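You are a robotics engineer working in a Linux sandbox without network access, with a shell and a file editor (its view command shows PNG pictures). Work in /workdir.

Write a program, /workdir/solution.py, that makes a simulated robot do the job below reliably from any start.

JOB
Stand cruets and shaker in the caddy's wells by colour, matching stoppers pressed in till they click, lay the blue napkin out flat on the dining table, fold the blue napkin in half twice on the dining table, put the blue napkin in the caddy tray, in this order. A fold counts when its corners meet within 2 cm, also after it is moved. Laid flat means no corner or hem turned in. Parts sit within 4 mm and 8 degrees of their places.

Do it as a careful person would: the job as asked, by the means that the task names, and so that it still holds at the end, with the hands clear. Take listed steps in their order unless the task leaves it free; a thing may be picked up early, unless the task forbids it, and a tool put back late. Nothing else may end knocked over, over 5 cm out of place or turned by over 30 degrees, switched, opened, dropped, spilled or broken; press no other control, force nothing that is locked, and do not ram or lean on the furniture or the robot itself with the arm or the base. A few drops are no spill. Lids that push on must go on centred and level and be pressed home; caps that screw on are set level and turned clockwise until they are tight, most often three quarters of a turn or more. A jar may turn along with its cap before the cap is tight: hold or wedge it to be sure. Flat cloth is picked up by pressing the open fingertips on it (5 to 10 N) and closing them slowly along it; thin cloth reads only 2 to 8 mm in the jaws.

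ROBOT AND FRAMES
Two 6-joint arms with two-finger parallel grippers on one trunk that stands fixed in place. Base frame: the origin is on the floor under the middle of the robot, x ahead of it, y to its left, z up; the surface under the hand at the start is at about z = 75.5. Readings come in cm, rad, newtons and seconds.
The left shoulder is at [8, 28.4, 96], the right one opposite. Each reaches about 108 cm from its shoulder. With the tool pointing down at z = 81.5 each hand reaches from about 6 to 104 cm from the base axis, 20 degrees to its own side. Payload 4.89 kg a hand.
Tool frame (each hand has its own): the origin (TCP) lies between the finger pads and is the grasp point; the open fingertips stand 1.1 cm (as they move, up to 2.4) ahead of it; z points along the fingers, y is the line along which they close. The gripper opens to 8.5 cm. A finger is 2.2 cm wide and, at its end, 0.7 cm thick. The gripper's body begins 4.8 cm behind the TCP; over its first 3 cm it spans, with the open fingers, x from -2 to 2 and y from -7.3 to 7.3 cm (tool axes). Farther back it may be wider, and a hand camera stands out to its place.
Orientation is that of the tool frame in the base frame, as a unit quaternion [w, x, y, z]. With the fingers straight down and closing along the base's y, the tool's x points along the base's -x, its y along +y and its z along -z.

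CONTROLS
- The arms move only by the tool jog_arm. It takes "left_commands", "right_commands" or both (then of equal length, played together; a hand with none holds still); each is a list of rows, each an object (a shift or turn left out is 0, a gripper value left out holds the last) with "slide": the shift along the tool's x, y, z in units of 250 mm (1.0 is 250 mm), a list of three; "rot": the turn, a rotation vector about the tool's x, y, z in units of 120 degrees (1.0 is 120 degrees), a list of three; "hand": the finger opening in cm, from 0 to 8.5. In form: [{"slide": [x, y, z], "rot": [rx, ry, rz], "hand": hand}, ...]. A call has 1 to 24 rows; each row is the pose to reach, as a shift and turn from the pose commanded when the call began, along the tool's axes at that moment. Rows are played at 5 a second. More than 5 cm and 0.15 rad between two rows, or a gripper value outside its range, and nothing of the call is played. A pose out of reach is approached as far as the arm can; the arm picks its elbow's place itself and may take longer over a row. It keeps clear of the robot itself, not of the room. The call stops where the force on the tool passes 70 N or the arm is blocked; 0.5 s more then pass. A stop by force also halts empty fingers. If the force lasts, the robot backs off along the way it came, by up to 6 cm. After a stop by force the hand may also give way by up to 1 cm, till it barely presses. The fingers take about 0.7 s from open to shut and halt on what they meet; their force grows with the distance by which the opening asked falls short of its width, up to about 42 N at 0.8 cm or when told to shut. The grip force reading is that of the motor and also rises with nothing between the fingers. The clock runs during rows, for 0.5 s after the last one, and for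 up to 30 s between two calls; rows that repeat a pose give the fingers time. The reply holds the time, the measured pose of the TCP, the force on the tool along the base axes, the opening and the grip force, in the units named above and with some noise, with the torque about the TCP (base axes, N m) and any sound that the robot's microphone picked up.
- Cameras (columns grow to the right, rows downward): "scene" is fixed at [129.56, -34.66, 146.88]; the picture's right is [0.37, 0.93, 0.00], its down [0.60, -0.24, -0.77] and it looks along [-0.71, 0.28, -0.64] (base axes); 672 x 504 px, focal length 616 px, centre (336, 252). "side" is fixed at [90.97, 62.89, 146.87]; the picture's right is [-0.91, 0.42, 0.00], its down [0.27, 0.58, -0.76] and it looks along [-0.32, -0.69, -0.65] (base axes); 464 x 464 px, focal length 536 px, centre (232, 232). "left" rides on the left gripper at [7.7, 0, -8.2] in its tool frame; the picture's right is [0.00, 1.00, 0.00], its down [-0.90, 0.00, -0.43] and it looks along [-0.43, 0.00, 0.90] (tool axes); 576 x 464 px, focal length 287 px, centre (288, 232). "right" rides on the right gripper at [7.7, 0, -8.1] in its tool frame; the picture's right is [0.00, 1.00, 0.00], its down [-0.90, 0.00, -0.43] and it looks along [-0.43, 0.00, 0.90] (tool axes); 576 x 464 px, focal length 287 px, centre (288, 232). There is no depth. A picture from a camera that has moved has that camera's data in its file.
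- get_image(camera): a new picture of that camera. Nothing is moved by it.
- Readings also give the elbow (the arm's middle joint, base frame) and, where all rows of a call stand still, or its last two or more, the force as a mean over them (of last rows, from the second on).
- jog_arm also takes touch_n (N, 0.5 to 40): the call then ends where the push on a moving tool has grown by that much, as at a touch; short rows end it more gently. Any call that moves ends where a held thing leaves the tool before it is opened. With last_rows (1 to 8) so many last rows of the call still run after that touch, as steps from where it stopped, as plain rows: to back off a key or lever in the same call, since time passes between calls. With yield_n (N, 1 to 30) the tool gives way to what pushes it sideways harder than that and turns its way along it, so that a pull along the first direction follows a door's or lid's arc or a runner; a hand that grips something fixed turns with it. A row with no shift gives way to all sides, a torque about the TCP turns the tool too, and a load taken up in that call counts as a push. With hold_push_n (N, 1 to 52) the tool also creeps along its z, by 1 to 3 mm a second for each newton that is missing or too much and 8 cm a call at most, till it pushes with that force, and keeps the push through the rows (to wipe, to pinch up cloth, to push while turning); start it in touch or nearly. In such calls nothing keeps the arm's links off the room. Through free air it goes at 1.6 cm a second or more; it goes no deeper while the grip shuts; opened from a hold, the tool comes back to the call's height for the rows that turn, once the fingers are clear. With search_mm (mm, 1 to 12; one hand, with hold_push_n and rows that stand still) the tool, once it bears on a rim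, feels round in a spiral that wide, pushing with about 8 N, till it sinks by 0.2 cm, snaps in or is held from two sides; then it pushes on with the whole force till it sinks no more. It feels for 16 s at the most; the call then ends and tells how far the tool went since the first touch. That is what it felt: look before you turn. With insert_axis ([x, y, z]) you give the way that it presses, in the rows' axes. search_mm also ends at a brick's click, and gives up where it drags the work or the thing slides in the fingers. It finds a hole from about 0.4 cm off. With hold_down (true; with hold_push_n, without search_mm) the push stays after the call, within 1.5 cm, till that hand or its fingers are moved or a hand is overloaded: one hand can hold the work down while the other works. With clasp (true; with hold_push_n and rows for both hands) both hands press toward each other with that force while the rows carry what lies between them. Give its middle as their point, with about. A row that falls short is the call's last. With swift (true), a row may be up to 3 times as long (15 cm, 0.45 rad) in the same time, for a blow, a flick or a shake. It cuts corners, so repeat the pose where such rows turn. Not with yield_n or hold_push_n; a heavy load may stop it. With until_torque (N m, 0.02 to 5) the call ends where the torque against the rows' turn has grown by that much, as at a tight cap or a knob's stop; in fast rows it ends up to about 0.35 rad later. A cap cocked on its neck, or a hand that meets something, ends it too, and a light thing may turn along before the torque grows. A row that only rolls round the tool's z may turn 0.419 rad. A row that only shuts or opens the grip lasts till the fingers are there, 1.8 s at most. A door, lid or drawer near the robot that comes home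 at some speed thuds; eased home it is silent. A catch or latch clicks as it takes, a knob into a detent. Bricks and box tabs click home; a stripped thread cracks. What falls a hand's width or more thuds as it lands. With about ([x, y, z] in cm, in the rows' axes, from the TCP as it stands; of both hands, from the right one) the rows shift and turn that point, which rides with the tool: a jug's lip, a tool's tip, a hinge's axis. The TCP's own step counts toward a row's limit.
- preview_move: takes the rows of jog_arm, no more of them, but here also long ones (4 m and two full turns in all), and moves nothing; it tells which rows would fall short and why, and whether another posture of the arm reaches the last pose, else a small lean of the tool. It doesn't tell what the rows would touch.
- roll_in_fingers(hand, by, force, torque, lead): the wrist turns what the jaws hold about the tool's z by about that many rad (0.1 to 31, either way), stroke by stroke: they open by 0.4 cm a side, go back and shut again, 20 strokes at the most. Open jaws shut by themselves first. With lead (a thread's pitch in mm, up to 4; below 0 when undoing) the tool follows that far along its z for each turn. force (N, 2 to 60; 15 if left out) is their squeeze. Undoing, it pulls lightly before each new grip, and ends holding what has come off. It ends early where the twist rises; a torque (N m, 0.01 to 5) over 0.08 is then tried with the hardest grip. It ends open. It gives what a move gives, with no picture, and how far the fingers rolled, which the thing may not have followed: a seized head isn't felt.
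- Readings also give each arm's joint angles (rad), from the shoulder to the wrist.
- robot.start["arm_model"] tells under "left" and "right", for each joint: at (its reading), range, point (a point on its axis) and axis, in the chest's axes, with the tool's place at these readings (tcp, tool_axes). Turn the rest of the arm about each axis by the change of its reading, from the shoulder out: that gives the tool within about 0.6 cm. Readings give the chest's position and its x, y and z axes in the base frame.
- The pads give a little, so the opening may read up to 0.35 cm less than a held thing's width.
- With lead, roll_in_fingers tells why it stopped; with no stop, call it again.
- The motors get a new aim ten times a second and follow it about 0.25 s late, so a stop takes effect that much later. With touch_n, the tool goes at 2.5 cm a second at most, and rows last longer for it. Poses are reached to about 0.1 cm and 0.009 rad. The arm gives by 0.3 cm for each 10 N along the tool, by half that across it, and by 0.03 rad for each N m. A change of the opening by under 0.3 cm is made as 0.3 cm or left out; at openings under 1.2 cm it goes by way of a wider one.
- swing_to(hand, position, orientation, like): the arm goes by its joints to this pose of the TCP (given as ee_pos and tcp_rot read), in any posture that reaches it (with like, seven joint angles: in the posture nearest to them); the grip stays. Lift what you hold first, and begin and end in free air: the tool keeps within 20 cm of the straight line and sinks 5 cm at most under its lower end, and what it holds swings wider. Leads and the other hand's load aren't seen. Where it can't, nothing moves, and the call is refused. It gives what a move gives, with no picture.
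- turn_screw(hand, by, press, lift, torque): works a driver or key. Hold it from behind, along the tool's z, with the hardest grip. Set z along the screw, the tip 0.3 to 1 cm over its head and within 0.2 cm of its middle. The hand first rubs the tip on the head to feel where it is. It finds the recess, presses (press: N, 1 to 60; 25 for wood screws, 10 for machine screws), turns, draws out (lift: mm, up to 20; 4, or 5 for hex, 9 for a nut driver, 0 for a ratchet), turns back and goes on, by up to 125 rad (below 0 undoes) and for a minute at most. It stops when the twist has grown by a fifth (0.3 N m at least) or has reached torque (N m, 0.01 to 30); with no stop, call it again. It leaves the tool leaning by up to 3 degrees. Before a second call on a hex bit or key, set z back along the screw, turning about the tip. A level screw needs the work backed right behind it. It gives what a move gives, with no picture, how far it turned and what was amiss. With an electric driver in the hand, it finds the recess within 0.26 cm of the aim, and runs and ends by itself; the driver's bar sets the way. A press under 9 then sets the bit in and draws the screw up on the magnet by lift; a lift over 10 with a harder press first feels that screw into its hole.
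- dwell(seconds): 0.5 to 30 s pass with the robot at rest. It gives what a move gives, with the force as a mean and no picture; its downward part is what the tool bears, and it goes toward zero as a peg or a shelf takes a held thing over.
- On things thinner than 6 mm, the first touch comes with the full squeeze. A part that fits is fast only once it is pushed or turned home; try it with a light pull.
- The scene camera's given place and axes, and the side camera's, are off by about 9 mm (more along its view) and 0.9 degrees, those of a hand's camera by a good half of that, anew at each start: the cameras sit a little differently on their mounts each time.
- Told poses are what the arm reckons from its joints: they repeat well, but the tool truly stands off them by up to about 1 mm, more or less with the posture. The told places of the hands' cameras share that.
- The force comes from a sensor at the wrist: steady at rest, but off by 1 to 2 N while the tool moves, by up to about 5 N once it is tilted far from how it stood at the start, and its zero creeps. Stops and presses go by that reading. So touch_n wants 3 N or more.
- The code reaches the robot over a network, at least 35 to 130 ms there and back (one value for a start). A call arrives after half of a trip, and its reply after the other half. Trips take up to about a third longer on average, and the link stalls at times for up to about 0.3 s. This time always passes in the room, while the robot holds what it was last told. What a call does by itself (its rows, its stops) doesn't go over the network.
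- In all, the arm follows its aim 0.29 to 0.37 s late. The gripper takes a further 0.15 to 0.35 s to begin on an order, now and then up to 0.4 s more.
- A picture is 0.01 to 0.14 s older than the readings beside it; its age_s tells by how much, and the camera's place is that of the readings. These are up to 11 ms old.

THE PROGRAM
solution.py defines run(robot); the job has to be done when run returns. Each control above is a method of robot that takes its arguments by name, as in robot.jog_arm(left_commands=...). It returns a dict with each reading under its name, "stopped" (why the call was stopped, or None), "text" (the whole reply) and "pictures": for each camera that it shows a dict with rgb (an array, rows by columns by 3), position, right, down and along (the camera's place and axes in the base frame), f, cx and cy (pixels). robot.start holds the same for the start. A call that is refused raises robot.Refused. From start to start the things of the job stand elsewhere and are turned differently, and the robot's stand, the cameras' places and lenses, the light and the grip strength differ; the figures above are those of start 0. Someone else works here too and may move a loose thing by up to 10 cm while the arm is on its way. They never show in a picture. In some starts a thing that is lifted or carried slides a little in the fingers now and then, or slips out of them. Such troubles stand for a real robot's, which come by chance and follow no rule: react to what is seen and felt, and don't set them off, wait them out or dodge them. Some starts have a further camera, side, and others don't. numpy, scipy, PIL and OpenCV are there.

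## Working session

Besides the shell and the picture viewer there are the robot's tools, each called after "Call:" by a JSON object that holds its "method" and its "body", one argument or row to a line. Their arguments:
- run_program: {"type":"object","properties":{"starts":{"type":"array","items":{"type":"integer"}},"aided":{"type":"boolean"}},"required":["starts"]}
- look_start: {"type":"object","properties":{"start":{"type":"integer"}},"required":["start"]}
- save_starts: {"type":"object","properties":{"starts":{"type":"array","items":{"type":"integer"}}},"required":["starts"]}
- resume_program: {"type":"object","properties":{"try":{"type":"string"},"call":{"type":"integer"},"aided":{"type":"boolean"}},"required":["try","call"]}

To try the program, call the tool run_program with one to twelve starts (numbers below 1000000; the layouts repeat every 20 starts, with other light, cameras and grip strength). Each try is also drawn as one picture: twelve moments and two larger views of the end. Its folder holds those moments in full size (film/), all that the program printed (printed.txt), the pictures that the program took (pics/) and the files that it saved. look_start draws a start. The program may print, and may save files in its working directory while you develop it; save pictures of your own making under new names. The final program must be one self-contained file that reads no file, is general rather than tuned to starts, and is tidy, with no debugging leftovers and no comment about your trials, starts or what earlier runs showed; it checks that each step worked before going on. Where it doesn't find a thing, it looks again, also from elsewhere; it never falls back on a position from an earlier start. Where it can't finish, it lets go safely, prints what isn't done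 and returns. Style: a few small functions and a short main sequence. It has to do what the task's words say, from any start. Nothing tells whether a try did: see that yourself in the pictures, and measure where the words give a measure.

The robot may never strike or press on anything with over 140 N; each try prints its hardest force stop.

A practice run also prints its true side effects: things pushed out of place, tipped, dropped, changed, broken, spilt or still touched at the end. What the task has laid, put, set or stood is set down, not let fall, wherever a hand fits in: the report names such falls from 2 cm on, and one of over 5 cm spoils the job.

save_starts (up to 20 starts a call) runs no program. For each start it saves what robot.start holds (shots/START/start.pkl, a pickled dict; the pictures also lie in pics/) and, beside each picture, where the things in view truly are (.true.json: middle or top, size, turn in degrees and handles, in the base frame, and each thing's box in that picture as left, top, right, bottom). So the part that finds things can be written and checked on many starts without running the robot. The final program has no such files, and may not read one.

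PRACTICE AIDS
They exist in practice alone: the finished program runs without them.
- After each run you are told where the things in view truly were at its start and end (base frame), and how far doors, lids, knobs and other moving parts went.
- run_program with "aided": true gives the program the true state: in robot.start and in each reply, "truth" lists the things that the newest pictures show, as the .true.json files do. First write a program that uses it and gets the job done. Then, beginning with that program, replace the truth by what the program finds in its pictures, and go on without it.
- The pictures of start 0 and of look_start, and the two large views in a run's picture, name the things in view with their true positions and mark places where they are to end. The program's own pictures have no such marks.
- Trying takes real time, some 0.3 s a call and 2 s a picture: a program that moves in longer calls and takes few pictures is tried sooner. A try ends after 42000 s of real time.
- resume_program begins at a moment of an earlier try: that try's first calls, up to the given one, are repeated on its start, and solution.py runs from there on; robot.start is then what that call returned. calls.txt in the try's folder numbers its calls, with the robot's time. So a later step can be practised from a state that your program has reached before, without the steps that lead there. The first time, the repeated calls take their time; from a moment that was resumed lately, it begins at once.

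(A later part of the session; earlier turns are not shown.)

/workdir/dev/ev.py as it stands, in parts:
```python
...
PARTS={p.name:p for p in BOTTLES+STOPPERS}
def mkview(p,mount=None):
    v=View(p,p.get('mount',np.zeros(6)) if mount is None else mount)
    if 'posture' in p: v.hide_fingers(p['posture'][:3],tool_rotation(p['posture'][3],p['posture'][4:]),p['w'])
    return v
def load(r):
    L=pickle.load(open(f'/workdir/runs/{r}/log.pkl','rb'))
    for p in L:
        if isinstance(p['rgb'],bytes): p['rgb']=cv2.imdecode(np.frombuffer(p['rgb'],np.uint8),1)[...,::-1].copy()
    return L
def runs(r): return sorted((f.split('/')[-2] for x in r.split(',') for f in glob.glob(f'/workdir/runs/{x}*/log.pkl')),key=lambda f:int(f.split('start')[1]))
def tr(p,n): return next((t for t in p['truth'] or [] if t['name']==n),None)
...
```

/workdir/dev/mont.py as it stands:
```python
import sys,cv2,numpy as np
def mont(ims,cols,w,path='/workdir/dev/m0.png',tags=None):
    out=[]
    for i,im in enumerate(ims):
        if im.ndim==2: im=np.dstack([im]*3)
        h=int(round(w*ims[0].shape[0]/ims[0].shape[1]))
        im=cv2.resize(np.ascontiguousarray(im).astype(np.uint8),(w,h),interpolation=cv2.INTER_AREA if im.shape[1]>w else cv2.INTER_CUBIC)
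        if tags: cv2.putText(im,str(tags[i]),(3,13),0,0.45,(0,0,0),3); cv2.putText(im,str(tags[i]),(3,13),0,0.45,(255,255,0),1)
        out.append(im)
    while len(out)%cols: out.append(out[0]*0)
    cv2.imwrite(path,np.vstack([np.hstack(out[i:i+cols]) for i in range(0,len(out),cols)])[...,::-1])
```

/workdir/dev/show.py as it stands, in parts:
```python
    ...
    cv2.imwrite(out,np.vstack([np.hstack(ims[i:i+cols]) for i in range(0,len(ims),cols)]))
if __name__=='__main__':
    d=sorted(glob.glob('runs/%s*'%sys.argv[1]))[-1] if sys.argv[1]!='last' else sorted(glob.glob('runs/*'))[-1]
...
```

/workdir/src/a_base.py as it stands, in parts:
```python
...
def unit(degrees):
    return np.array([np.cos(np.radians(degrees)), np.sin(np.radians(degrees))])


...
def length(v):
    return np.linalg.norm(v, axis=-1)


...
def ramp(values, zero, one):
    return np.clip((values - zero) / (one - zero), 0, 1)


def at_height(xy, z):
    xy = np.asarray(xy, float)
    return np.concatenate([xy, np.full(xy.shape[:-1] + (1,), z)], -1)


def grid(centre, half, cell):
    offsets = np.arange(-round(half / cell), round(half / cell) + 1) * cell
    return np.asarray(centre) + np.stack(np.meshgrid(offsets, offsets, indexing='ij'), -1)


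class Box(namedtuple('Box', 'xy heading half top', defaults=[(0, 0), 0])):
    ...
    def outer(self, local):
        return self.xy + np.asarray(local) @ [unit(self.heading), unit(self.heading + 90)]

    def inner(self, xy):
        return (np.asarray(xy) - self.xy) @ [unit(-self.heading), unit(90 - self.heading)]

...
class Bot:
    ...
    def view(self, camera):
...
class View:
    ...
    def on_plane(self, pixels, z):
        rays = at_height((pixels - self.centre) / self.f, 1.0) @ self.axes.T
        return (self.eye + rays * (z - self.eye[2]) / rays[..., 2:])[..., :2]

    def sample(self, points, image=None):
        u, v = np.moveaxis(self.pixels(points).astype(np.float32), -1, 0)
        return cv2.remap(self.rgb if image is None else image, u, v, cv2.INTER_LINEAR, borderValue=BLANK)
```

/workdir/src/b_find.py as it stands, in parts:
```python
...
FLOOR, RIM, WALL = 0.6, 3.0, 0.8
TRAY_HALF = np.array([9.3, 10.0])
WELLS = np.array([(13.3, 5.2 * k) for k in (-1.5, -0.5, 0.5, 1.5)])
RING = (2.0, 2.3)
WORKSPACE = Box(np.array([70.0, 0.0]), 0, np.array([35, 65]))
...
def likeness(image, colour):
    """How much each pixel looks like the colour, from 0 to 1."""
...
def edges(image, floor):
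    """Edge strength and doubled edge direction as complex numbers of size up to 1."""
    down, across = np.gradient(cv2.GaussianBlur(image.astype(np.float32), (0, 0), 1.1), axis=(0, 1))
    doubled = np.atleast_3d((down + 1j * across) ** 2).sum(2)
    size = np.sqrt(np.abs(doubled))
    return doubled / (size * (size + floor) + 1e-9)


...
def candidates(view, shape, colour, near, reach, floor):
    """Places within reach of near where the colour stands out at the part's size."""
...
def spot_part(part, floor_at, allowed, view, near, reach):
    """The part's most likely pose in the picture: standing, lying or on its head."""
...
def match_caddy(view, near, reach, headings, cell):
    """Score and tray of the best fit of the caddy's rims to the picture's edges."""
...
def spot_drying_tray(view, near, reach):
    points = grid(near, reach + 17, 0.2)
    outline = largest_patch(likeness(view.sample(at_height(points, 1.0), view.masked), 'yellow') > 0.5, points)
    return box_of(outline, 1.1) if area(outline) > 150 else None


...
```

Call:
{"method": "run_program", "body": {
  "starts": [5,9,11,12,13,16,17,18,19],
  "aided": true
}}

```text
start 5: the program ran to its end; ended at 149 s after 61 calls; force stops 0; side effects: none; picture: runs/038_start5/film.png
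truly, at the start (base frame, cm): table caddy middle [64.9, -42.2, 77.0], turned -93.0 degrees; soy cruet middle [63.0, 17.6, 80.0], turned -96.0 degrees; vinegar cruet middle [71.4, 25.8, 80.0], turned -96.0 degrees; chili cruet middle [70.5, 16.9, 80.0], turned -96.0 degrees; sesame shaker middle [63.9, 26.6, 79.2], turned -96.0 degrees; black stopper middle [56.5, 28.3, 77.0], turned -96.0 degrees; white stopper middle [55.4, 17.4, 77.0], turned -96.0 degrees; red stopper middle [56.0, 22.9, 77.0], turned -96.0 degrees; blue napkin middle [66.5, -7.9, 77.4], its own corners [[57.6, -14.1, 75.7], [60.0, -5.1, 75.6], [64.3, 6.3, 77.3], [77.2, -13.7, 75.6]], 33% lying open; dining table top [85.0, -10.0, 75.5], turned 90.0 degrees; caddy tray top [61.8, -42.1, 76.1], turned -93.0 degrees; yellow drying tray middle [62.9, 22.2, 76.0], turned -96.0 degrees
truly, at the end (base frame, cm): table caddy middle [64.9, -42.2, 77.0], turned -93.0 degrees; soy cruet middle [63.0, 17.6, 80.0], turned -96.0 degrees; vinegar cruet middle [71.4, 25.8, 80.0], turned -96.0 degrees; chili cruet middle [70.5, 16.9, 80.0], turned -96.0 degrees; sesame shaker middle [63.9, 26.6, 79.2], turned -96.0 degrees; black stopper middle [56.5, 28.3, 77.0], turned -96.0 degrees; white stopper middle [55.4, 17.4, 77.0], turned -96.0 degrees; red stopper middle [56.0, 22.9, 77.0], turned -96.0 degrees; blue napkin middle [66.5, -7.9, 77.4], its own corners [[57.6, -14.1, 75.7], [60.0, -5.1, 75.6], [64.3, 6.3, 77.3], [77.2, -13.7, 75.6]], 33% lying open; dining table top [85.0, -10.0, 75.5], turned 90.0 degrees; caddy tray top [61.8, -42.1, 76.1], turned -93.0 degrees; yellow drying tray middle [62.9, 22.2, 76.0], turned -96.0 degrees

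start 9: the program ran to its end; ended at 41 s after 22 calls; force stops 0; side effects: none; picture: runs/038_start9/film.png
truly, at the start (base frame, cm): table caddy middle [64.9, -46.1, 77.0], turned -90.0 degrees; soy cruet middle [65.6, 12.5, 80.0], turned -87.0 degrees; vinegar cruet middle [72.7, 21.9, 80.0], turned -87.0 degrees; chili cruet middle [73.1, 12.9, 80.0], turned -87.0 degrees; sesame shaker middle [65.2, 21.5, 79.2], turned -87.0 degrees; black stopper middle [57.6, 22.1, 77.0], turned -87.0 degrees; white stopper middle [58.2, 11.1, 77.0], turned -87.0 degrees; red stopper middle [57.9, 16.6, 77.0], turned -87.0 degrees; blue napkin middle [66.5, -12.9, 77.4], its own corners [[57.6, -19.1, 75.7], [60.0, -10.1, 75.6], [64.3, 1.3, 77.3], [77.2, -18.7, 75.6]], 33% lying open; dining table top [85.0, -15.0, 75.5], turned 90.0 degrees; caddy tray top [61.8, -46.1, 76.1], turned -90.0 degrees; yellow drying tray middle [64.9, 17.0, 76.0], turned -87.0 degrees
truly, at the end (base frame, cm): table caddy middle [64.9, -46.1, 77.0], turned -90.0 degrees; soy cruet middle [65.6, 12.5, 80.0], turned -87.0 degrees; vinegar cruet middle [72.7, 21.9, 80.0], turned -87.0 degrees; chili cruet middle [73.1, 12.9, 80.0], turned -87.0 degrees; sesame shaker middle [65.2, 21.5, 79.2], turned -87.0 degrees; black stopper middle [57.6, 22.1, 77.0], turned -87.0 degrees; white stopper middle [58.2, 11.1, 77.0], turned -87.0 degrees; red stopper middle [57.9, 16.6, 77.0], turned -87.0 degrees; blue napkin middle [66.5, -12.9, 77.4], its own corners [[57.6, -19.1, 75.7], [60.0, -10.1, 75.6], [64.3, 1.3, 77.3], [77.2, -18.7, 75.6]], 33% lying open; dining table top [85.0, -15.0, 75.5], turned 90.0 degrees; caddy tray top [61.8, -46.1, 76.1], turned -90.0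 degrees; yellow drying tray middle [64.9, 17.0, 76.0], turned -87.0 degrees

start 11: the program ran to its end; ended at 112 s after 57 calls; force stops 0; side effects: none; picture: runs/038_start11/film.png
truly, at the start (base frame, cm): table caddy middle [63.2, -31.8, 77.0], turned -89.0 degrees; soy cruet middle [64.4, 27.5, 80.0], turned -89.0 degrees; vinegar cruet middle [71.8, 36.6, 80.0], turned -89.0 degrees; chili cruet middle [71.9, 27.6, 80.0], turned -89.0 degrees; sesame shaker middle [64.3, 36.5, 79.2], turned -89.0 degrees; black stopper middle [56.8, 37.4, 77.0], turned -89.0 degrees; white stopper middle [56.9, 26.4, 77.0], turned -89.0 degrees; red stopper middle [56.8, 31.9, 77.0], turned -89.0 degrees; blue napkin middle [66.5, 2.1, 77.4], its own corners [[57.6, -4.1, 75.7], [60.0, 4.9, 75.6], [64.3, 16.3, 77.3], [77.2, -3.7, 75.6]], 33% lying open; dining table top [85.0, 0.0, 75.5], turned 90.0 degrees; caddy tray top [60.1, -31.8, 76.1], turned -89.0 degrees; yellow drying tray middle [63.8, 32.0, 76.0], turned -89.0 degrees
truly, at the end (base frame, cm): table caddy middle [63.2, -31.8, 77.0], turned -89.0 degrees; soy cruet middle [64.4, 27.5, 80.0], turned -89.0 degrees; vinegar cruet middle [71.8, 36.6, 80.0], turned -89.0 degrees; chili cruet middle [71.9, 27.6, 80.0], turned -89.0 degrees; sesame shaker middle [64.3, 36.5, 79.2], turned -89.0 degrees; black stopper middle [56.8, 37.4, 77.0], turned -89.0 degrees; white stopper middle [56.9, 26.4, 77.0], turned -89.0 degrees; red stopper middle [56.8, 31.9, 77.0], turned -89.0 degrees; blue napkin middle [66.5, 2.1, 77.4], its own corners [[57.6, -4.1, 75.7], [60.0, 4.9, 75.6], [64.3, 16.3, 77.3], [77.2, -3.7, 75.6]], 33% lying open; dining table top [85.0, 0.0, 75.5],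 turned 90.0 degrees; caddy tray top [60.1, -31.8, 76.1], turned -89.0 degrees; yellow drying tray middle [63.8, 32.0, 76.0], turned -89.0 degrees

start 12: the program ran to its end; ended at 141 s after 73 calls; force stops 0; side effects: none; picture: runs/038_start12/film.png
truly, at the start (base frame, cm): table caddy middle [70.0, -27.4, 77.0], turned -95.0 degrees; soy cruet middle [68.0, 32.0, 80.0], turned -116.0 degrees; vinegar cruet middle [78.7, 36.8, 80.0], turned -116.0 degrees; chili cruet middle [74.8, 28.7, 80.0], turned -116.0 degrees; sesame shaker middle [71.9, 40.1, 79.2], turned -116.0 degrees; black stopper middle [65.6, 44.3, 77.0], turned -116.0 degrees; white stopper middle [60.8, 34.4, 77.0], turned -116.0 degrees; red stopper middle [63.2, 39.3, 77.0], turned -116.0 degrees; blue napkin middle [71.5, 7.1, 77.4], its own corners [[62.6, 0.9, 75.7], [65.0, 9.9, 75.6], [69.3, 21.3, 77.3], [82.2, 1.3, 75.6]], 33% lying open; dining table top [90.0, 5.0, 75.5], turned 90.0 degrees; caddy tray top [66.9, -27.2, 76.1], turned -95.0 degrees; yellow drying tray middle [69.5, 36.3, 76.0], turned -116.0 degrees
truly, at the end (base frame, cm): table caddy middle [70.0, -27.4, 77.0], turned -95.0 degrees; soy cruet middle [68.0, 32.0, 80.0], turned -116.0 degrees; vinegar cruet middle [78.7, 36.8, 80.0], turned -116.0 degrees; chili cruet middle [74.8, 28.7, 80.0], turned -116.0 degrees; sesame shaker middle [71.9, 40.1, 79.2], turned -116.0 degrees; black stopper middle [65.6, 44.3, 77.0], turned -116.0 degrees; white stopper middle [60.8, 34.4, 77.0], turned -116.0 degrees; red stopper middle [63.2, 39.3, 77.0], turned -116.0 degrees; blue napkin middle [71.5, 7.1, 77.4], its own corners [[62.6, 0.9, 75.7], [65.0, 9.9, 75.6], [69.3, 21.3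, 77.3], [82.2, 1.3, 75.6]], 33% lying open; dining table top [90.0, 5.0, 75.5], turned 90.0 degrees; caddy tray top [66.9, -27.2, 76.1], turned -95.0 degrees; yellow drying tray middle [69.5, 36.3, 76.0], turned -116.0 degrees

start 13: the program ran to its end; ended at 145 s after 70 calls; force stops 1, the hardest at 78 N; side effects: none; picture: runs/038_start13/film.png
truly, at the start (base frame, cm): table caddy middle [64.7, -46.7, 77.0], turned -91.0 degrees; soy cruet middle [65.7, 12.1, 80.0], turned -94.0 degrees; vinegar cruet middle [73.7, 20.6, 80.0], turned -94.0 degrees; chili cruet middle [73.2, 11.6, 80.0], turned -94.0 degrees; sesame shaker middle [66.2, 21.0, 79.2], turned -94.0 degrees; black stopper middle [58.8, 22.5, 77.0], turned -94.0 degrees; white stopper middle [58.1, 11.5, 77.0], turned -94.0 degrees; red stopper middle [58.5, 17.0, 77.0], turned -94.0 degrees; blue napkin middle [66.5, -12.8, 77.4], its own corners [[57.6, -19.1, 75.7], [60.0, -10.1, 75.6], [64.3, 1.4, 77.3], [77.2, -18.6, 75.6]], 33% lying open; dining table top [85.0, -15.0, 75.5], turned 90.0 degrees; caddy tray top [61.6, -46.6, 76.1], turned -91.0 degrees; yellow drying tray middle [65.5, 16.6, 76.0], turned -94.0 degrees
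truly, at the end (base frame, cm): table caddy middle [64.7, -46.7, 77.0], turned -91.0 degrees; soy cruet middle [65.7, 12.1, 80.0], turned -94.0 degrees; vinegar cruet middle [73.7, 20.6, 80.0], turned -94.0 degrees; chili cruet middle [73.2, 11.6, 80.0], turned -94.0 degrees; sesame shaker middle [66.2, 21.0, 79.2], turned -94.0 degrees; black stopper middle [58.8, 22.5, 77.0], turned -94.0 degrees; white stopper middle [58.1, 11.5, 77.0], turned -94.0 degrees; red stopper middle [58.5, 17.0, 77.0], turned -94.0 degrees; blue napkin middle [66.5, -12.8, 77.4], its own corners [[57.6, -19.1, 75.7], [60.0, -10.1, 75.6], [64.3, 1.4, 77.3], [77.2, -18.6, 75.6]], 33% lying open; dining table top [85.0, -15.0, 75.5], turned 90.0 degrees; caddy tray top [61.6, -46.6, 76.1], turned -91.0 degrees; yellow drying tray middle [65.5, 16.6, 76.0], turned -94.0 degrees

start 16: the program ran to its end; ended at 120 s after 62 calls; force stops 0; side effects: none; picture: runs/038_start16/film.png
truly, at the start (base frame, cm): table caddy middle [64.8, -42.5, 77.0], turned -85.0 degrees; soy cruet middle [65.3, 16.8, 80.0], turned -80.0 degrees; vinegar cruet middle [71.0, 27.0, 80.0], turned -80.0 degrees; chili cruet middle [72.7, 18.1, 80.0], turned -80.0 degrees; sesame shaker middle [63.7, 25.6, 79.2], turned -80.0 degrees; black stopper middle [56.1, 25.2, 77.0], turned -80.0 degrees; white stopper middle [58.1, 14.4, 77.0], turned -80.0 degrees; red stopper middle [57.1, 19.8, 77.0], turned -80.0 degrees; blue napkin middle [66.5, -7.8, 77.4], its own corners [[57.6, -14.1, 75.7], [60.0, -5.1, 75.6], [64.3, 6.4, 77.3], [77.2, -13.6, 75.6]], 33% lying open; dining table top [85.0, -10.0, 75.5], turned 90.0 degrees; caddy tray top [61.7, -42.7, 76.1], turned -85.0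 degrees; yellow drying tray middle [64.0, 21.1, 76.0], turned -80.0 degrees
truly, at the end (base frame, cm): table caddy middle [64.8, -42.5, 77.0], turned -85.0 degrees; soy cruet middle [65.3, 16.8, 80.0], turned -80.0 degrees; vinegar cruet middle [71.0, 27.0, 80.0], turned -80.0 degrees; chili cruet middle [72.7, 18.1, 80.0], turned -80.0 degrees; sesame shaker middle [63.7, 25.6, 79.2], turned -80.0 degrees; black stopper middle [56.1, 25.2, 77.0], turned -80.0 degrees; white stopper middle [58.1, 14.4, 77.0], turned -80.0 degrees; red stopper middle [57.1, 19.8, 77.0], turned -80.0 degrees; blue napkin middle [66.5, -7.8, 77.4], its own corners [[57.6, -14.1, 75.7], [60.0, -5.1, 75.6], [64.3, 6.4, 77.3], [77.2, -13.6, 75.6]], 33% lying open; dining table top [85.0, -10.0, 75.5], turned 90.0 degrees; caddy tray top [61.7, -42.7, 76.1], turned -85.0 degrees; yellow drying tray middle [64.0, 21.1, 76.0], turned -80.0 degrees; sparkling water jug middle [118.0, 27.0, 82.0], turned 0.0 degrees

start 17: the program ran to its end; ended at 99 s after 53 calls; force stops 0; side effects: none; picture: runs/038_start17/film.png
truly, at the start (base frame, cm): table caddy middle [66.7, -36.8, 77.0], turned -91.0 degrees; soy cruet middle [65.8, 22.6, 80.0], turned -92.0 degrees; vinegar cruet middle [73.6, 31.4, 80.0], turned -92.0 degrees; chili cruet middle [73.3, 22.4, 80.0], turned -92.0 degrees; sesame shaker middle [66.1, 31.6, 79.2], turned -92.0 degrees; black stopper middle [58.6, 32.8, 77.0], turned -92.0 degrees; white stopper middle [58.3, 21.8, 77.0], turned -92.0 degrees; red stopper middle [58.4, 27.3, 77.0], turned -92.0 degrees; blue napkin middle [66.5, -2.9, 77.4], its own corners [[57.6, -9.1, 75.7], [60.0, -0.1, 75.6], [64.3, 11.3, 77.3],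 [77.2, -8.7, 75.6]], 33% lying open; dining table top [85.0, -5.0, 75.5], turned 90.0 degrees; caddy tray top [63.6, -36.8, 76.1], turned -91.0 degrees; yellow drying tray middle [65.4, 27.1, 76.0], turned -92.0 degrees
truly, at the end (base frame, cm): table caddy middle [66.7, -36.8, 77.0], turned -91.0 degrees; soy cruet middle [65.8, 22.6, 80.0], turned -92.0 degrees; vinegar cruet middle [73.6, 31.4, 80.0], turned -92.0 degrees; chili cruet middle [73.3, 22.4, 80.0], turned -92.0 degrees; sesame shaker middle [66.1, 31.6, 79.2], turned -92.0 degrees; black stopper middle [58.6, 32.8, 77.0], turned -92.0 degrees; white stopper middle [58.3, 21.8, 77.0], turned -92.0 degrees; red stopper middle [58.4, 27.3, 77.0], turned -92.0 degrees; blue napkin middle [66.5, -2.9, 77.4], its own corners [[57.6, -9.1, 75.7], [60.0, -0.1, 75.6], [64.3, 11.3, 77.3], [77.2, -8.7, 75.6]], 33% lying open; dining table top [85.0, -5.0, 75.5], turned 90.0 degrees; caddy tray top [63.6, -36.8, 76.1], turned -91.0 degrees; yellow drying tray middle [65.4, 27.1, 76.0], turned -92.0 degrees

start 18: the program ran to its end; ended at 94 s after 51 calls; force stops 0; side effects: none; picture: runs/038_start18/film.png
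truly, at the start (base frame, cm): table caddy middle [66.0, -26.0, 77.0], turned -90.0 degrees; soy cruet middle [65.1, 32.7, 80.0], turned -78.0 degrees; vinegar cruet middle [70.6, 43.0, 80.0], turned -78.0 degrees; chili cruet middle [72.5, 34.2, 80.0], turned -78.0 degrees; sesame shaker middle [63.3, 41.5, 79.2], turned -78.0 degrees; black stopper middle [55.7, 40.9, 77.0], turned -78.0 degrees; white stopper middle [58.0, 30.1, 77.0], turned -78.0 degrees; red stopper middle [56.9, 35.5, 77.0], turned -78.0 degrees; blue napkin middle [66.5, 7.1, 77.4], its own corners [[57.6, 0.9, 75.7], [60.0, 9.9, 75.6], [64.3, 21.3, 77.3], [77.2, 1.3, 75.6]], 33% lying open; dining table top [85.0, 5.0, 75.5], turned 90.0 degrees; caddy tray top [62.9, -26.0, 76.1], turned -90.0 degrees; yellow drying tray middle [63.7, 37.0, 76.0], turned -78.0 degrees
truly, at the end (base frame, cm): table caddy middle [66.0, -26.0, 77.0], turned -90.0 degrees; soy cruet middle [65.1, 32.7, 80.0], turned -78.0 degrees; vinegar cruet middle [70.6, 43.0, 80.0], turned -78.0 degrees; chili cruet middle [72.5, 34.2, 80.0], turned -78.0 degrees; sesame shaker middle [63.3, 41.5, 79.2], turned -78.0 degrees; black stopper middle [55.7, 40.9, 77.0], turned -78.0 degrees; white stopper middle [58.0, 30.1, 77.0], turned -78.0 degrees; red stopper middle [56.9, 35.5, 77.0], turned -78.0 degrees; blue napkin middle [66.5, 7.1, 77.4], its own corners [[57.6, 0.9, 75.7], [60.0, 9.9, 75.6], [64.3, 21.3, 77.3], [77.2, 1.3, 75.6]], 33% lying open; dining table top [85.0, 5.0, 75.5], turned 90.0 degrees; caddy tray top [62.9, -26.0, 76.1], turned -90.0 degrees; yellow drying tray middle [63.7, 37.0, 76.0], turned -78.0 degrees

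start 19: the program ran to its end; ended at 99 s after 51 calls; force stops 0; side effects: none; picture: runs/038_start19/film.png
truly, at the start (base frame, cm): table caddy middle [63.4, -37.4, 77.0], turned -95.0 degrees; soy cruet middle [65.3, 23.0, 80.0], turned -84.0 degrees; vinegar cruet middle [71.9, 32.7, 80.0], turned -84.0 degrees; chili cruet middle [72.8, 23.8, 80.0], turned -84.0 degrees; sesame shaker middle [64.5, 32.0, 79.2], turned -84.0 degrees; black stopper middle [56.9, 32.3, 77.0], turned -84.0 degrees; white stopper middle [58.0, 21.3, 77.0], turned -84.0 degrees; red stopper middle [57.4, 26.8, 77.0], turned -84.0 degrees; blue napkin middle [66.5, -2.9, 77.4], its own corners [[57.6, -9.1, 75.7], [60.0, -0.1, 75.6], [64.3, 11.3, 77.3], [77.2, -8.7, 75.6]], 33% lying open; dining table top [85.0, -5.0, 75.5], turned 90.0 degrees; caddy tray top [60.4, -37.1, 76.1], turned -95.0 degrees; yellow drying tray middle [64.4, 27.5, 76.0], turned -84.0 degrees
truly, at the end (base frame, cm): table caddy middle [63.4, -37.4, 77.0], turned -95.0 degrees; soy cruet middle [65.3, 23.0, 80.0], turned -84.0 degrees; vinegar cruet middle [71.9, 32.7, 80.0], turned -84.0 degrees; chili cruet middle [72.8, 23.8, 80.0], turned -84.0 degrees; sesame shaker middle [64.5, 32.0, 79.2], turned -84.0 degrees; black stopper middle [56.9, 32.3, 77.0], turned -84.0 degrees; white stopper middle [58.0, 21.3, 77.0], turned -84.0 degrees; red stopper middle [57.4, 26.8, 77.0], turned -84.0 degrees; blue napkin middle [66.5, -2.9, 77.4], its own corners [[57.6, -9.1, 75.7], [60.0, -0.1, 75.6], [64.3, 11.3, 77.3], [77.2, -8.7, 75.6]], 33% lying open; dining table top [85.0, -5.0, 75.5], turned 90.0 degrees; caddy tray top [60.4, -37.1, 76.1], turned -95.0 degrees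; yellow drying tray middle [64.4, 27.5, 76.0], turned -84.0 degrees
```

```bash
cd /workdir && grep -H -E "TROUBLE|STOP|mount" runs/038_*/notes.txt | sed 's/runs.038_//; s/.notes.txt//' | awk '!/mount/ || $NF<0.9' | cut -c1-200; sed -n 4,4p runs/038_start11/notes.txt | cut -c1-700; cd dev; python - <<'EOF'
from ev import *
for r,tag in (('038_start5','loc soy cruet'),('038_start9','survey')):
    L=load(r); P=[p for p in L if p['tag']==tag]
    for p in P[:8]:
        if p['cam']=='scene': continue
        v=mkview(p); t=tr(p,'soy cruet' if '5' in r[4:] else 'yellow drying tray')
        if t is None: continue
        c=np.array(t['centre'][:2])
        s=spot_part(PARTS['soy cruet'],lambda xy:.55,lambda xy:True,v,c,13) if '5' in r[4:] else spot_drying_tray(v,c,13)
        print(r,p['n'],p['cam'],p['posture'][:4].round(),s and (s.xy-c).round(2), s and np.round(s[0] if '5' in r[4:] else s.half,2))
EOF
```

```text
start11:  57 TROUBLE the black stopper was not found
start13:  70 STOP stopped in row 6 (left hand): the force on the tool passed its limit at 78 N (the readings [64.0, 26.59, 95.5] [65.0, 12.67, 95.9]
start13:  70 TROUBLE stopped in row 6 (left hand): the force on the tool passed its limit at 78 N (the readings are from after the 
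start16:  62 TROUBLE the red stopper was not found
start17:  53 TROUBLE the red stopper was not found
start18:  51 TROUBLE the red stopper was not found
start19:  51 TROUBLE the red stopper was not found
start5:  61 TROUBLE the soy cruet was not found
start9:  22 TROUBLE the drying tray was not found
038_start5 29 left [ 64.  21.  17. -50.] [-0.59 -0.08] 0.24
038_start5 32 right [64. 17. 17. -0.] [-0.56 -0.01] 0.25
038_start5 35 left [63. 18. 17. 50.] [ 0.3  -0.54] 0.31
038_start5 37 left [64. 17. 17.  0.] [-0.27 -0.46] 0.31
038_start5 40 right [ 63.  16.  18. -50.] [-0.45  0.43] 0.27
038_start5 43 left [63. 18. 17. -0.] [-0.3  -0.48] 0.29
038_start5 46 right [ 67.   9.  17. -50.] [-0.44  0.45] 0.28
038_start5 49 left [64. 18. 18.  0.] [-0.28 -0.48] 0.29
038_start9 5 left [ 63.  18.  26. -50.] None None
038_start9 7 left [65. 18. 26. -0.] [-0.21 -0.38] [12.57 10.  ]
038_start9 11 right [ 69.   1.  28. -50.] None None
038_start9 13 right [ 65.  11.  28. -50.] [-0.05  0.28] [12.56  9.82]
038_start9 16 left [63. 17. 28.  0.] [0.96 0.78] [11.23  8.83]
038_start9 18 left [66. 17. 27. 50.] [ 0.04 -0.63] [12.54  9.96]
```

```bash
cd /workdir/dev; python - <<'EOF'
from ev import *
ims=[];T=[]
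for r,name in (('038_start11','black stopper'),('038_start16','red stopper'),('038_start17','red stopper'),('038_start18','red stopper'),('038_start19','red stopper')):
    L=load(r); P=[p for p in L if p['tag']=='loc '+name]; part=PARTS[name]
    for p in P[:3]:
        v=mkview(p); t=tr(p,name)
        if t is None: continue
        c=np.array(t['centre'][:2]); near=v.on_plane(np.array([288,232.]),0)
        cand=candidates(v,part.shape,part.colour,c,13,.55)
        s=spot_part(part,lambda xy:.55,lambda xy:length(xy-c)<2,v,c,13)
        print(r,p['n'],p['cam'],p['posture'][:4].round(),c,np.round(length(cand-c),1),s and round(float(s.score),2), s and s.tilt)
    p=P[0]; v=mkview(p); c=np.array(tr(p,name)['centre'][:2]); im=v.sample(at_height(grid(c,5,.05),1.5)); ims+=[im,255*likeness(im,part.colour)]; T+=[r[4:],'']
    print(im[95:106,95:106].mean((0,1)).round(), im[20:30,95:106].mean((0,1)).round())
mont(ims[::2]+ims[1::2],5,200,tags=T[::2]+T[1::2])
EOF
```

```text
038_start11 52 left [ 66.  33.  17. -50.] [56.8 37.4] [15.8] None None
038_start11 54 left [67. 22. 18.  0.] [56.8 37.4] [12.9  0.4] 0.35 0
038_start11 57 right [ 67.   9.  18. -50.] [56.8 37.4] [] None None
[113.  96.  83.] [254. 250. 156.]
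038_start16 54 left [ 63.  21.  17. -50.] [57.1 19.8] [] None None
038_start16 56 left [78. 16. 18.  0.] [57.1 19.8] [15.2] None None
038_start16 59 right [ 67.   9.  18. -50.] [57.1 19.8] [] None None
[239. 225. 216.] [232. 198.  93.]
038_start17 50 left [ 66.  27.  18. -50.] [58.4 27.3] [] None None
038_start17 53 right [ 67.   9.  18. -50.] [58.4 27.3] [] None None
[254. 254. 250.] [232. 194.  80.]
038_start18 46 left [ 64.  36.  17. -50.] [56.9 35.5] [] None None
038_start18 48 left [78. 32. 18.  0.] [56.9 35.5] [15.8] None None
038_start18 51 right [ 67.   9.  18. -50.] [56.9 35.5] [] None None
[254. 255. 255.] [252. 215. 100.]
038_start19 46 left [ 65.  27.  18. -50.] [57.4 26.8] [] None None
038_start19 48 left [78. 21. 18.  0.] [57.4 26.8] [] None None
038_start19 51 right [ 66.   9.  17. -50.] [57.4 26.8] [] None None
[236. 238. 239.] [204. 175.  78.]
```

View /workdir/dev/m0.png

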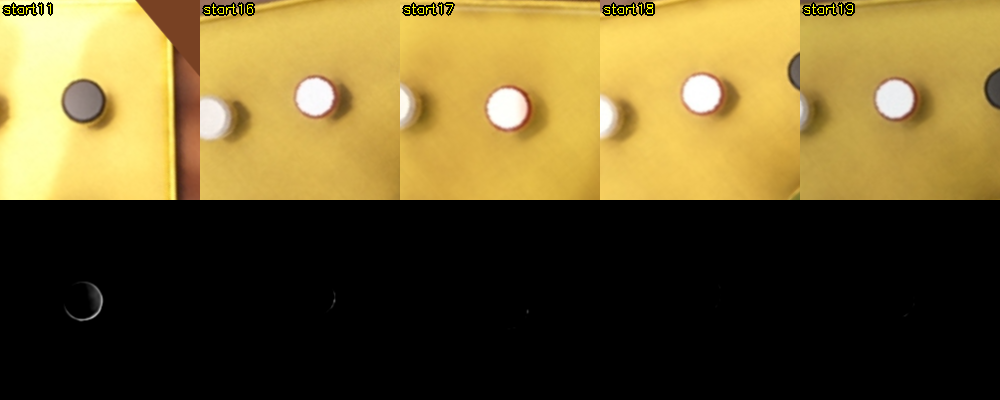

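```bash
cd /workdir/dev; cat > c1.py <<'EOF'
from ev import *
def parts(view,caddy):
    cell=.12; pts=grid(caddy.xy,19,cell); seen=edges(16*np.sqrt(view.sample(at_height(pts,RIM))),4)
    local=caddy.inner(pts)
    walls = abs((abs(local) - TRAY_HALF).max(-1) - WALL / 2) - WALL / 2
    rings = abs(length(local[:, :, None] - WELLS).min(-1) - np.mean(RING)) - np.ptp(RING) / 2
    o=[]
    for d in (walls,rings):
        l=edges(ramp(d,cell/2,-cell/2),.1); o.append((seen*l.conj()).real.sum()/abs(l).sum())
    rings = caddy.outer(WELLS)[:, None] + np.mean(RING) * unit(np.arange(0, 360, 6)).T
    for c in('red','green'): o.append(view.sample(at_height(rings, RIM - 0.2), likeness(view.rgb, c)).mean(1).max())
    return np.round(o,2)
def one(v,near,reach,c):
    _,r=match_caddy(v,near,reach,range(-180,180,4),.3); s,k=match_caddy(v,r.xy,1.5,r.heading+np.arange(-4,4.1,.5),.12)
    return '%s %.2f %s'%('OK ' if length(k.xy-c)<3 else 'BAD',s,parts(v,k))
if __name__=='__main__':
  for r in runs('038'):
    L=load(r); c=np.array([t for p in L for t in p['truth'] if t['name']=='caddy tray'][0]['centre'][:2])
    o=[one(mkview(L[0]),WORKSPACE.xy,45,c)]
    for p in [L[1],L[2]]+[p for p in L if p['cam']=='left'][:1]:
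        o.append(one(mkview(p),p['posture'][:2],13,c))
    print(r[9:],' | '.join(o))
EOF
python c1.py
```

```text
Traceback (most recent call last):
  File "/workdir/dev/c1.py", line 18, in <module>
    L=load(r); c=np.array([t for p in L for t in p['truth'] if t['name']=='caddy tray'][0]['centre'][:2])
                          ~~~~~~~~~~~~~~~~~~~~~~~~~~~~~~~~~~~~~~~~~~~~~~~~~~~~~~~~~~~~~~~~^^^^^^^^^^
KeyError: 'centre'
```

```bash
cd /workdir/dev; sed -i "s/\[0\]\['centre'\]\[:2\])/[0]['top'][:2])/" c1.py; python c1.py 2>&1 | tail -12
```

```text
5 OK  0.53 [0.62 0.35 0.57 0.59] | OK  0.66 [0.7  0.56 0.47 0.94] | OK  0.64 [0.69 0.55 0.47 0.94] | BAD 0.26 [0.36 0.04 0.   0.  ]
9 BAD 0.31 [0.46 0.01 0.06 0.  ] | BAD 0.26 [ 0.37  0.03 10.81 10.81] | BAD 0.25 [0.33 0.08 0.   0.  ] | BAD 0.26 [ 0.37  0.03 10.81 10.81]
11 OK  0.61 [0.64 0.56 0.38 0.97] | OK  0.64 [0.66 0.6  0.39 0.97] | OK  0.63 [0.67 0.56 0.32 0.97] | BAD 0.27 [0.4  0.   0.01 0.  ]
12 OK  0.53 [0.54 0.52 0.73 0.78] | OK  0.58 [0.56 0.64 0.83 0.87] | OK  0.57 [0.55 0.63 0.74 0.68] | BAD 0.27 [0.39 0.03 0.   0.  ]
13 BAD 0.34 [0.47 0.07 0.   0.  ] | BAD 0.29 [4.2e-01 3.0e-02 1.2e+02 1.2e+02] | BAD 0.24 [0.32 0.07 0.   0.  ] | BAD 0.29 [4.2e-01 3.0e-02 1.2e+02 1.2e+02]
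16 OK  0.58 [0.63 0.47 0.52 0.67] | OK  0.63 [0.65 0.57 0.63 0.89] | OK  0.63 [0.66 0.56 0.59 0.86] | BAD 0.22 [0.31 0.03 0.04 0.  ]
17 OK  0.67 [0.69 0.64 0.28 0.87] | OK  0.59 [0.57 0.64 0.65 0.98] | OK  0.61 [0.6  0.62 0.64 0.94] | BAD 0.29 [0.4  0.06 0.   0.  ]
18 OK  0.60 [0.62 0.54 0.7  0.99] | OK  0.66 [0.69 0.59 0.64 0.95] | OK  0.65 [0.68 0.59 0.57 0.94] | BAD 0.23 [0.33 0.03 0.02 0.  ]
19 OK  0.54 [0.54 0.52 0.74 0.85] | OK  0.64 [0.69 0.53 0.63 0.82] | OK  0.64 [0.69 0.53 0.55 0.78] | BAD 0.24 [0.35 0.   0.03 0.  ]
```

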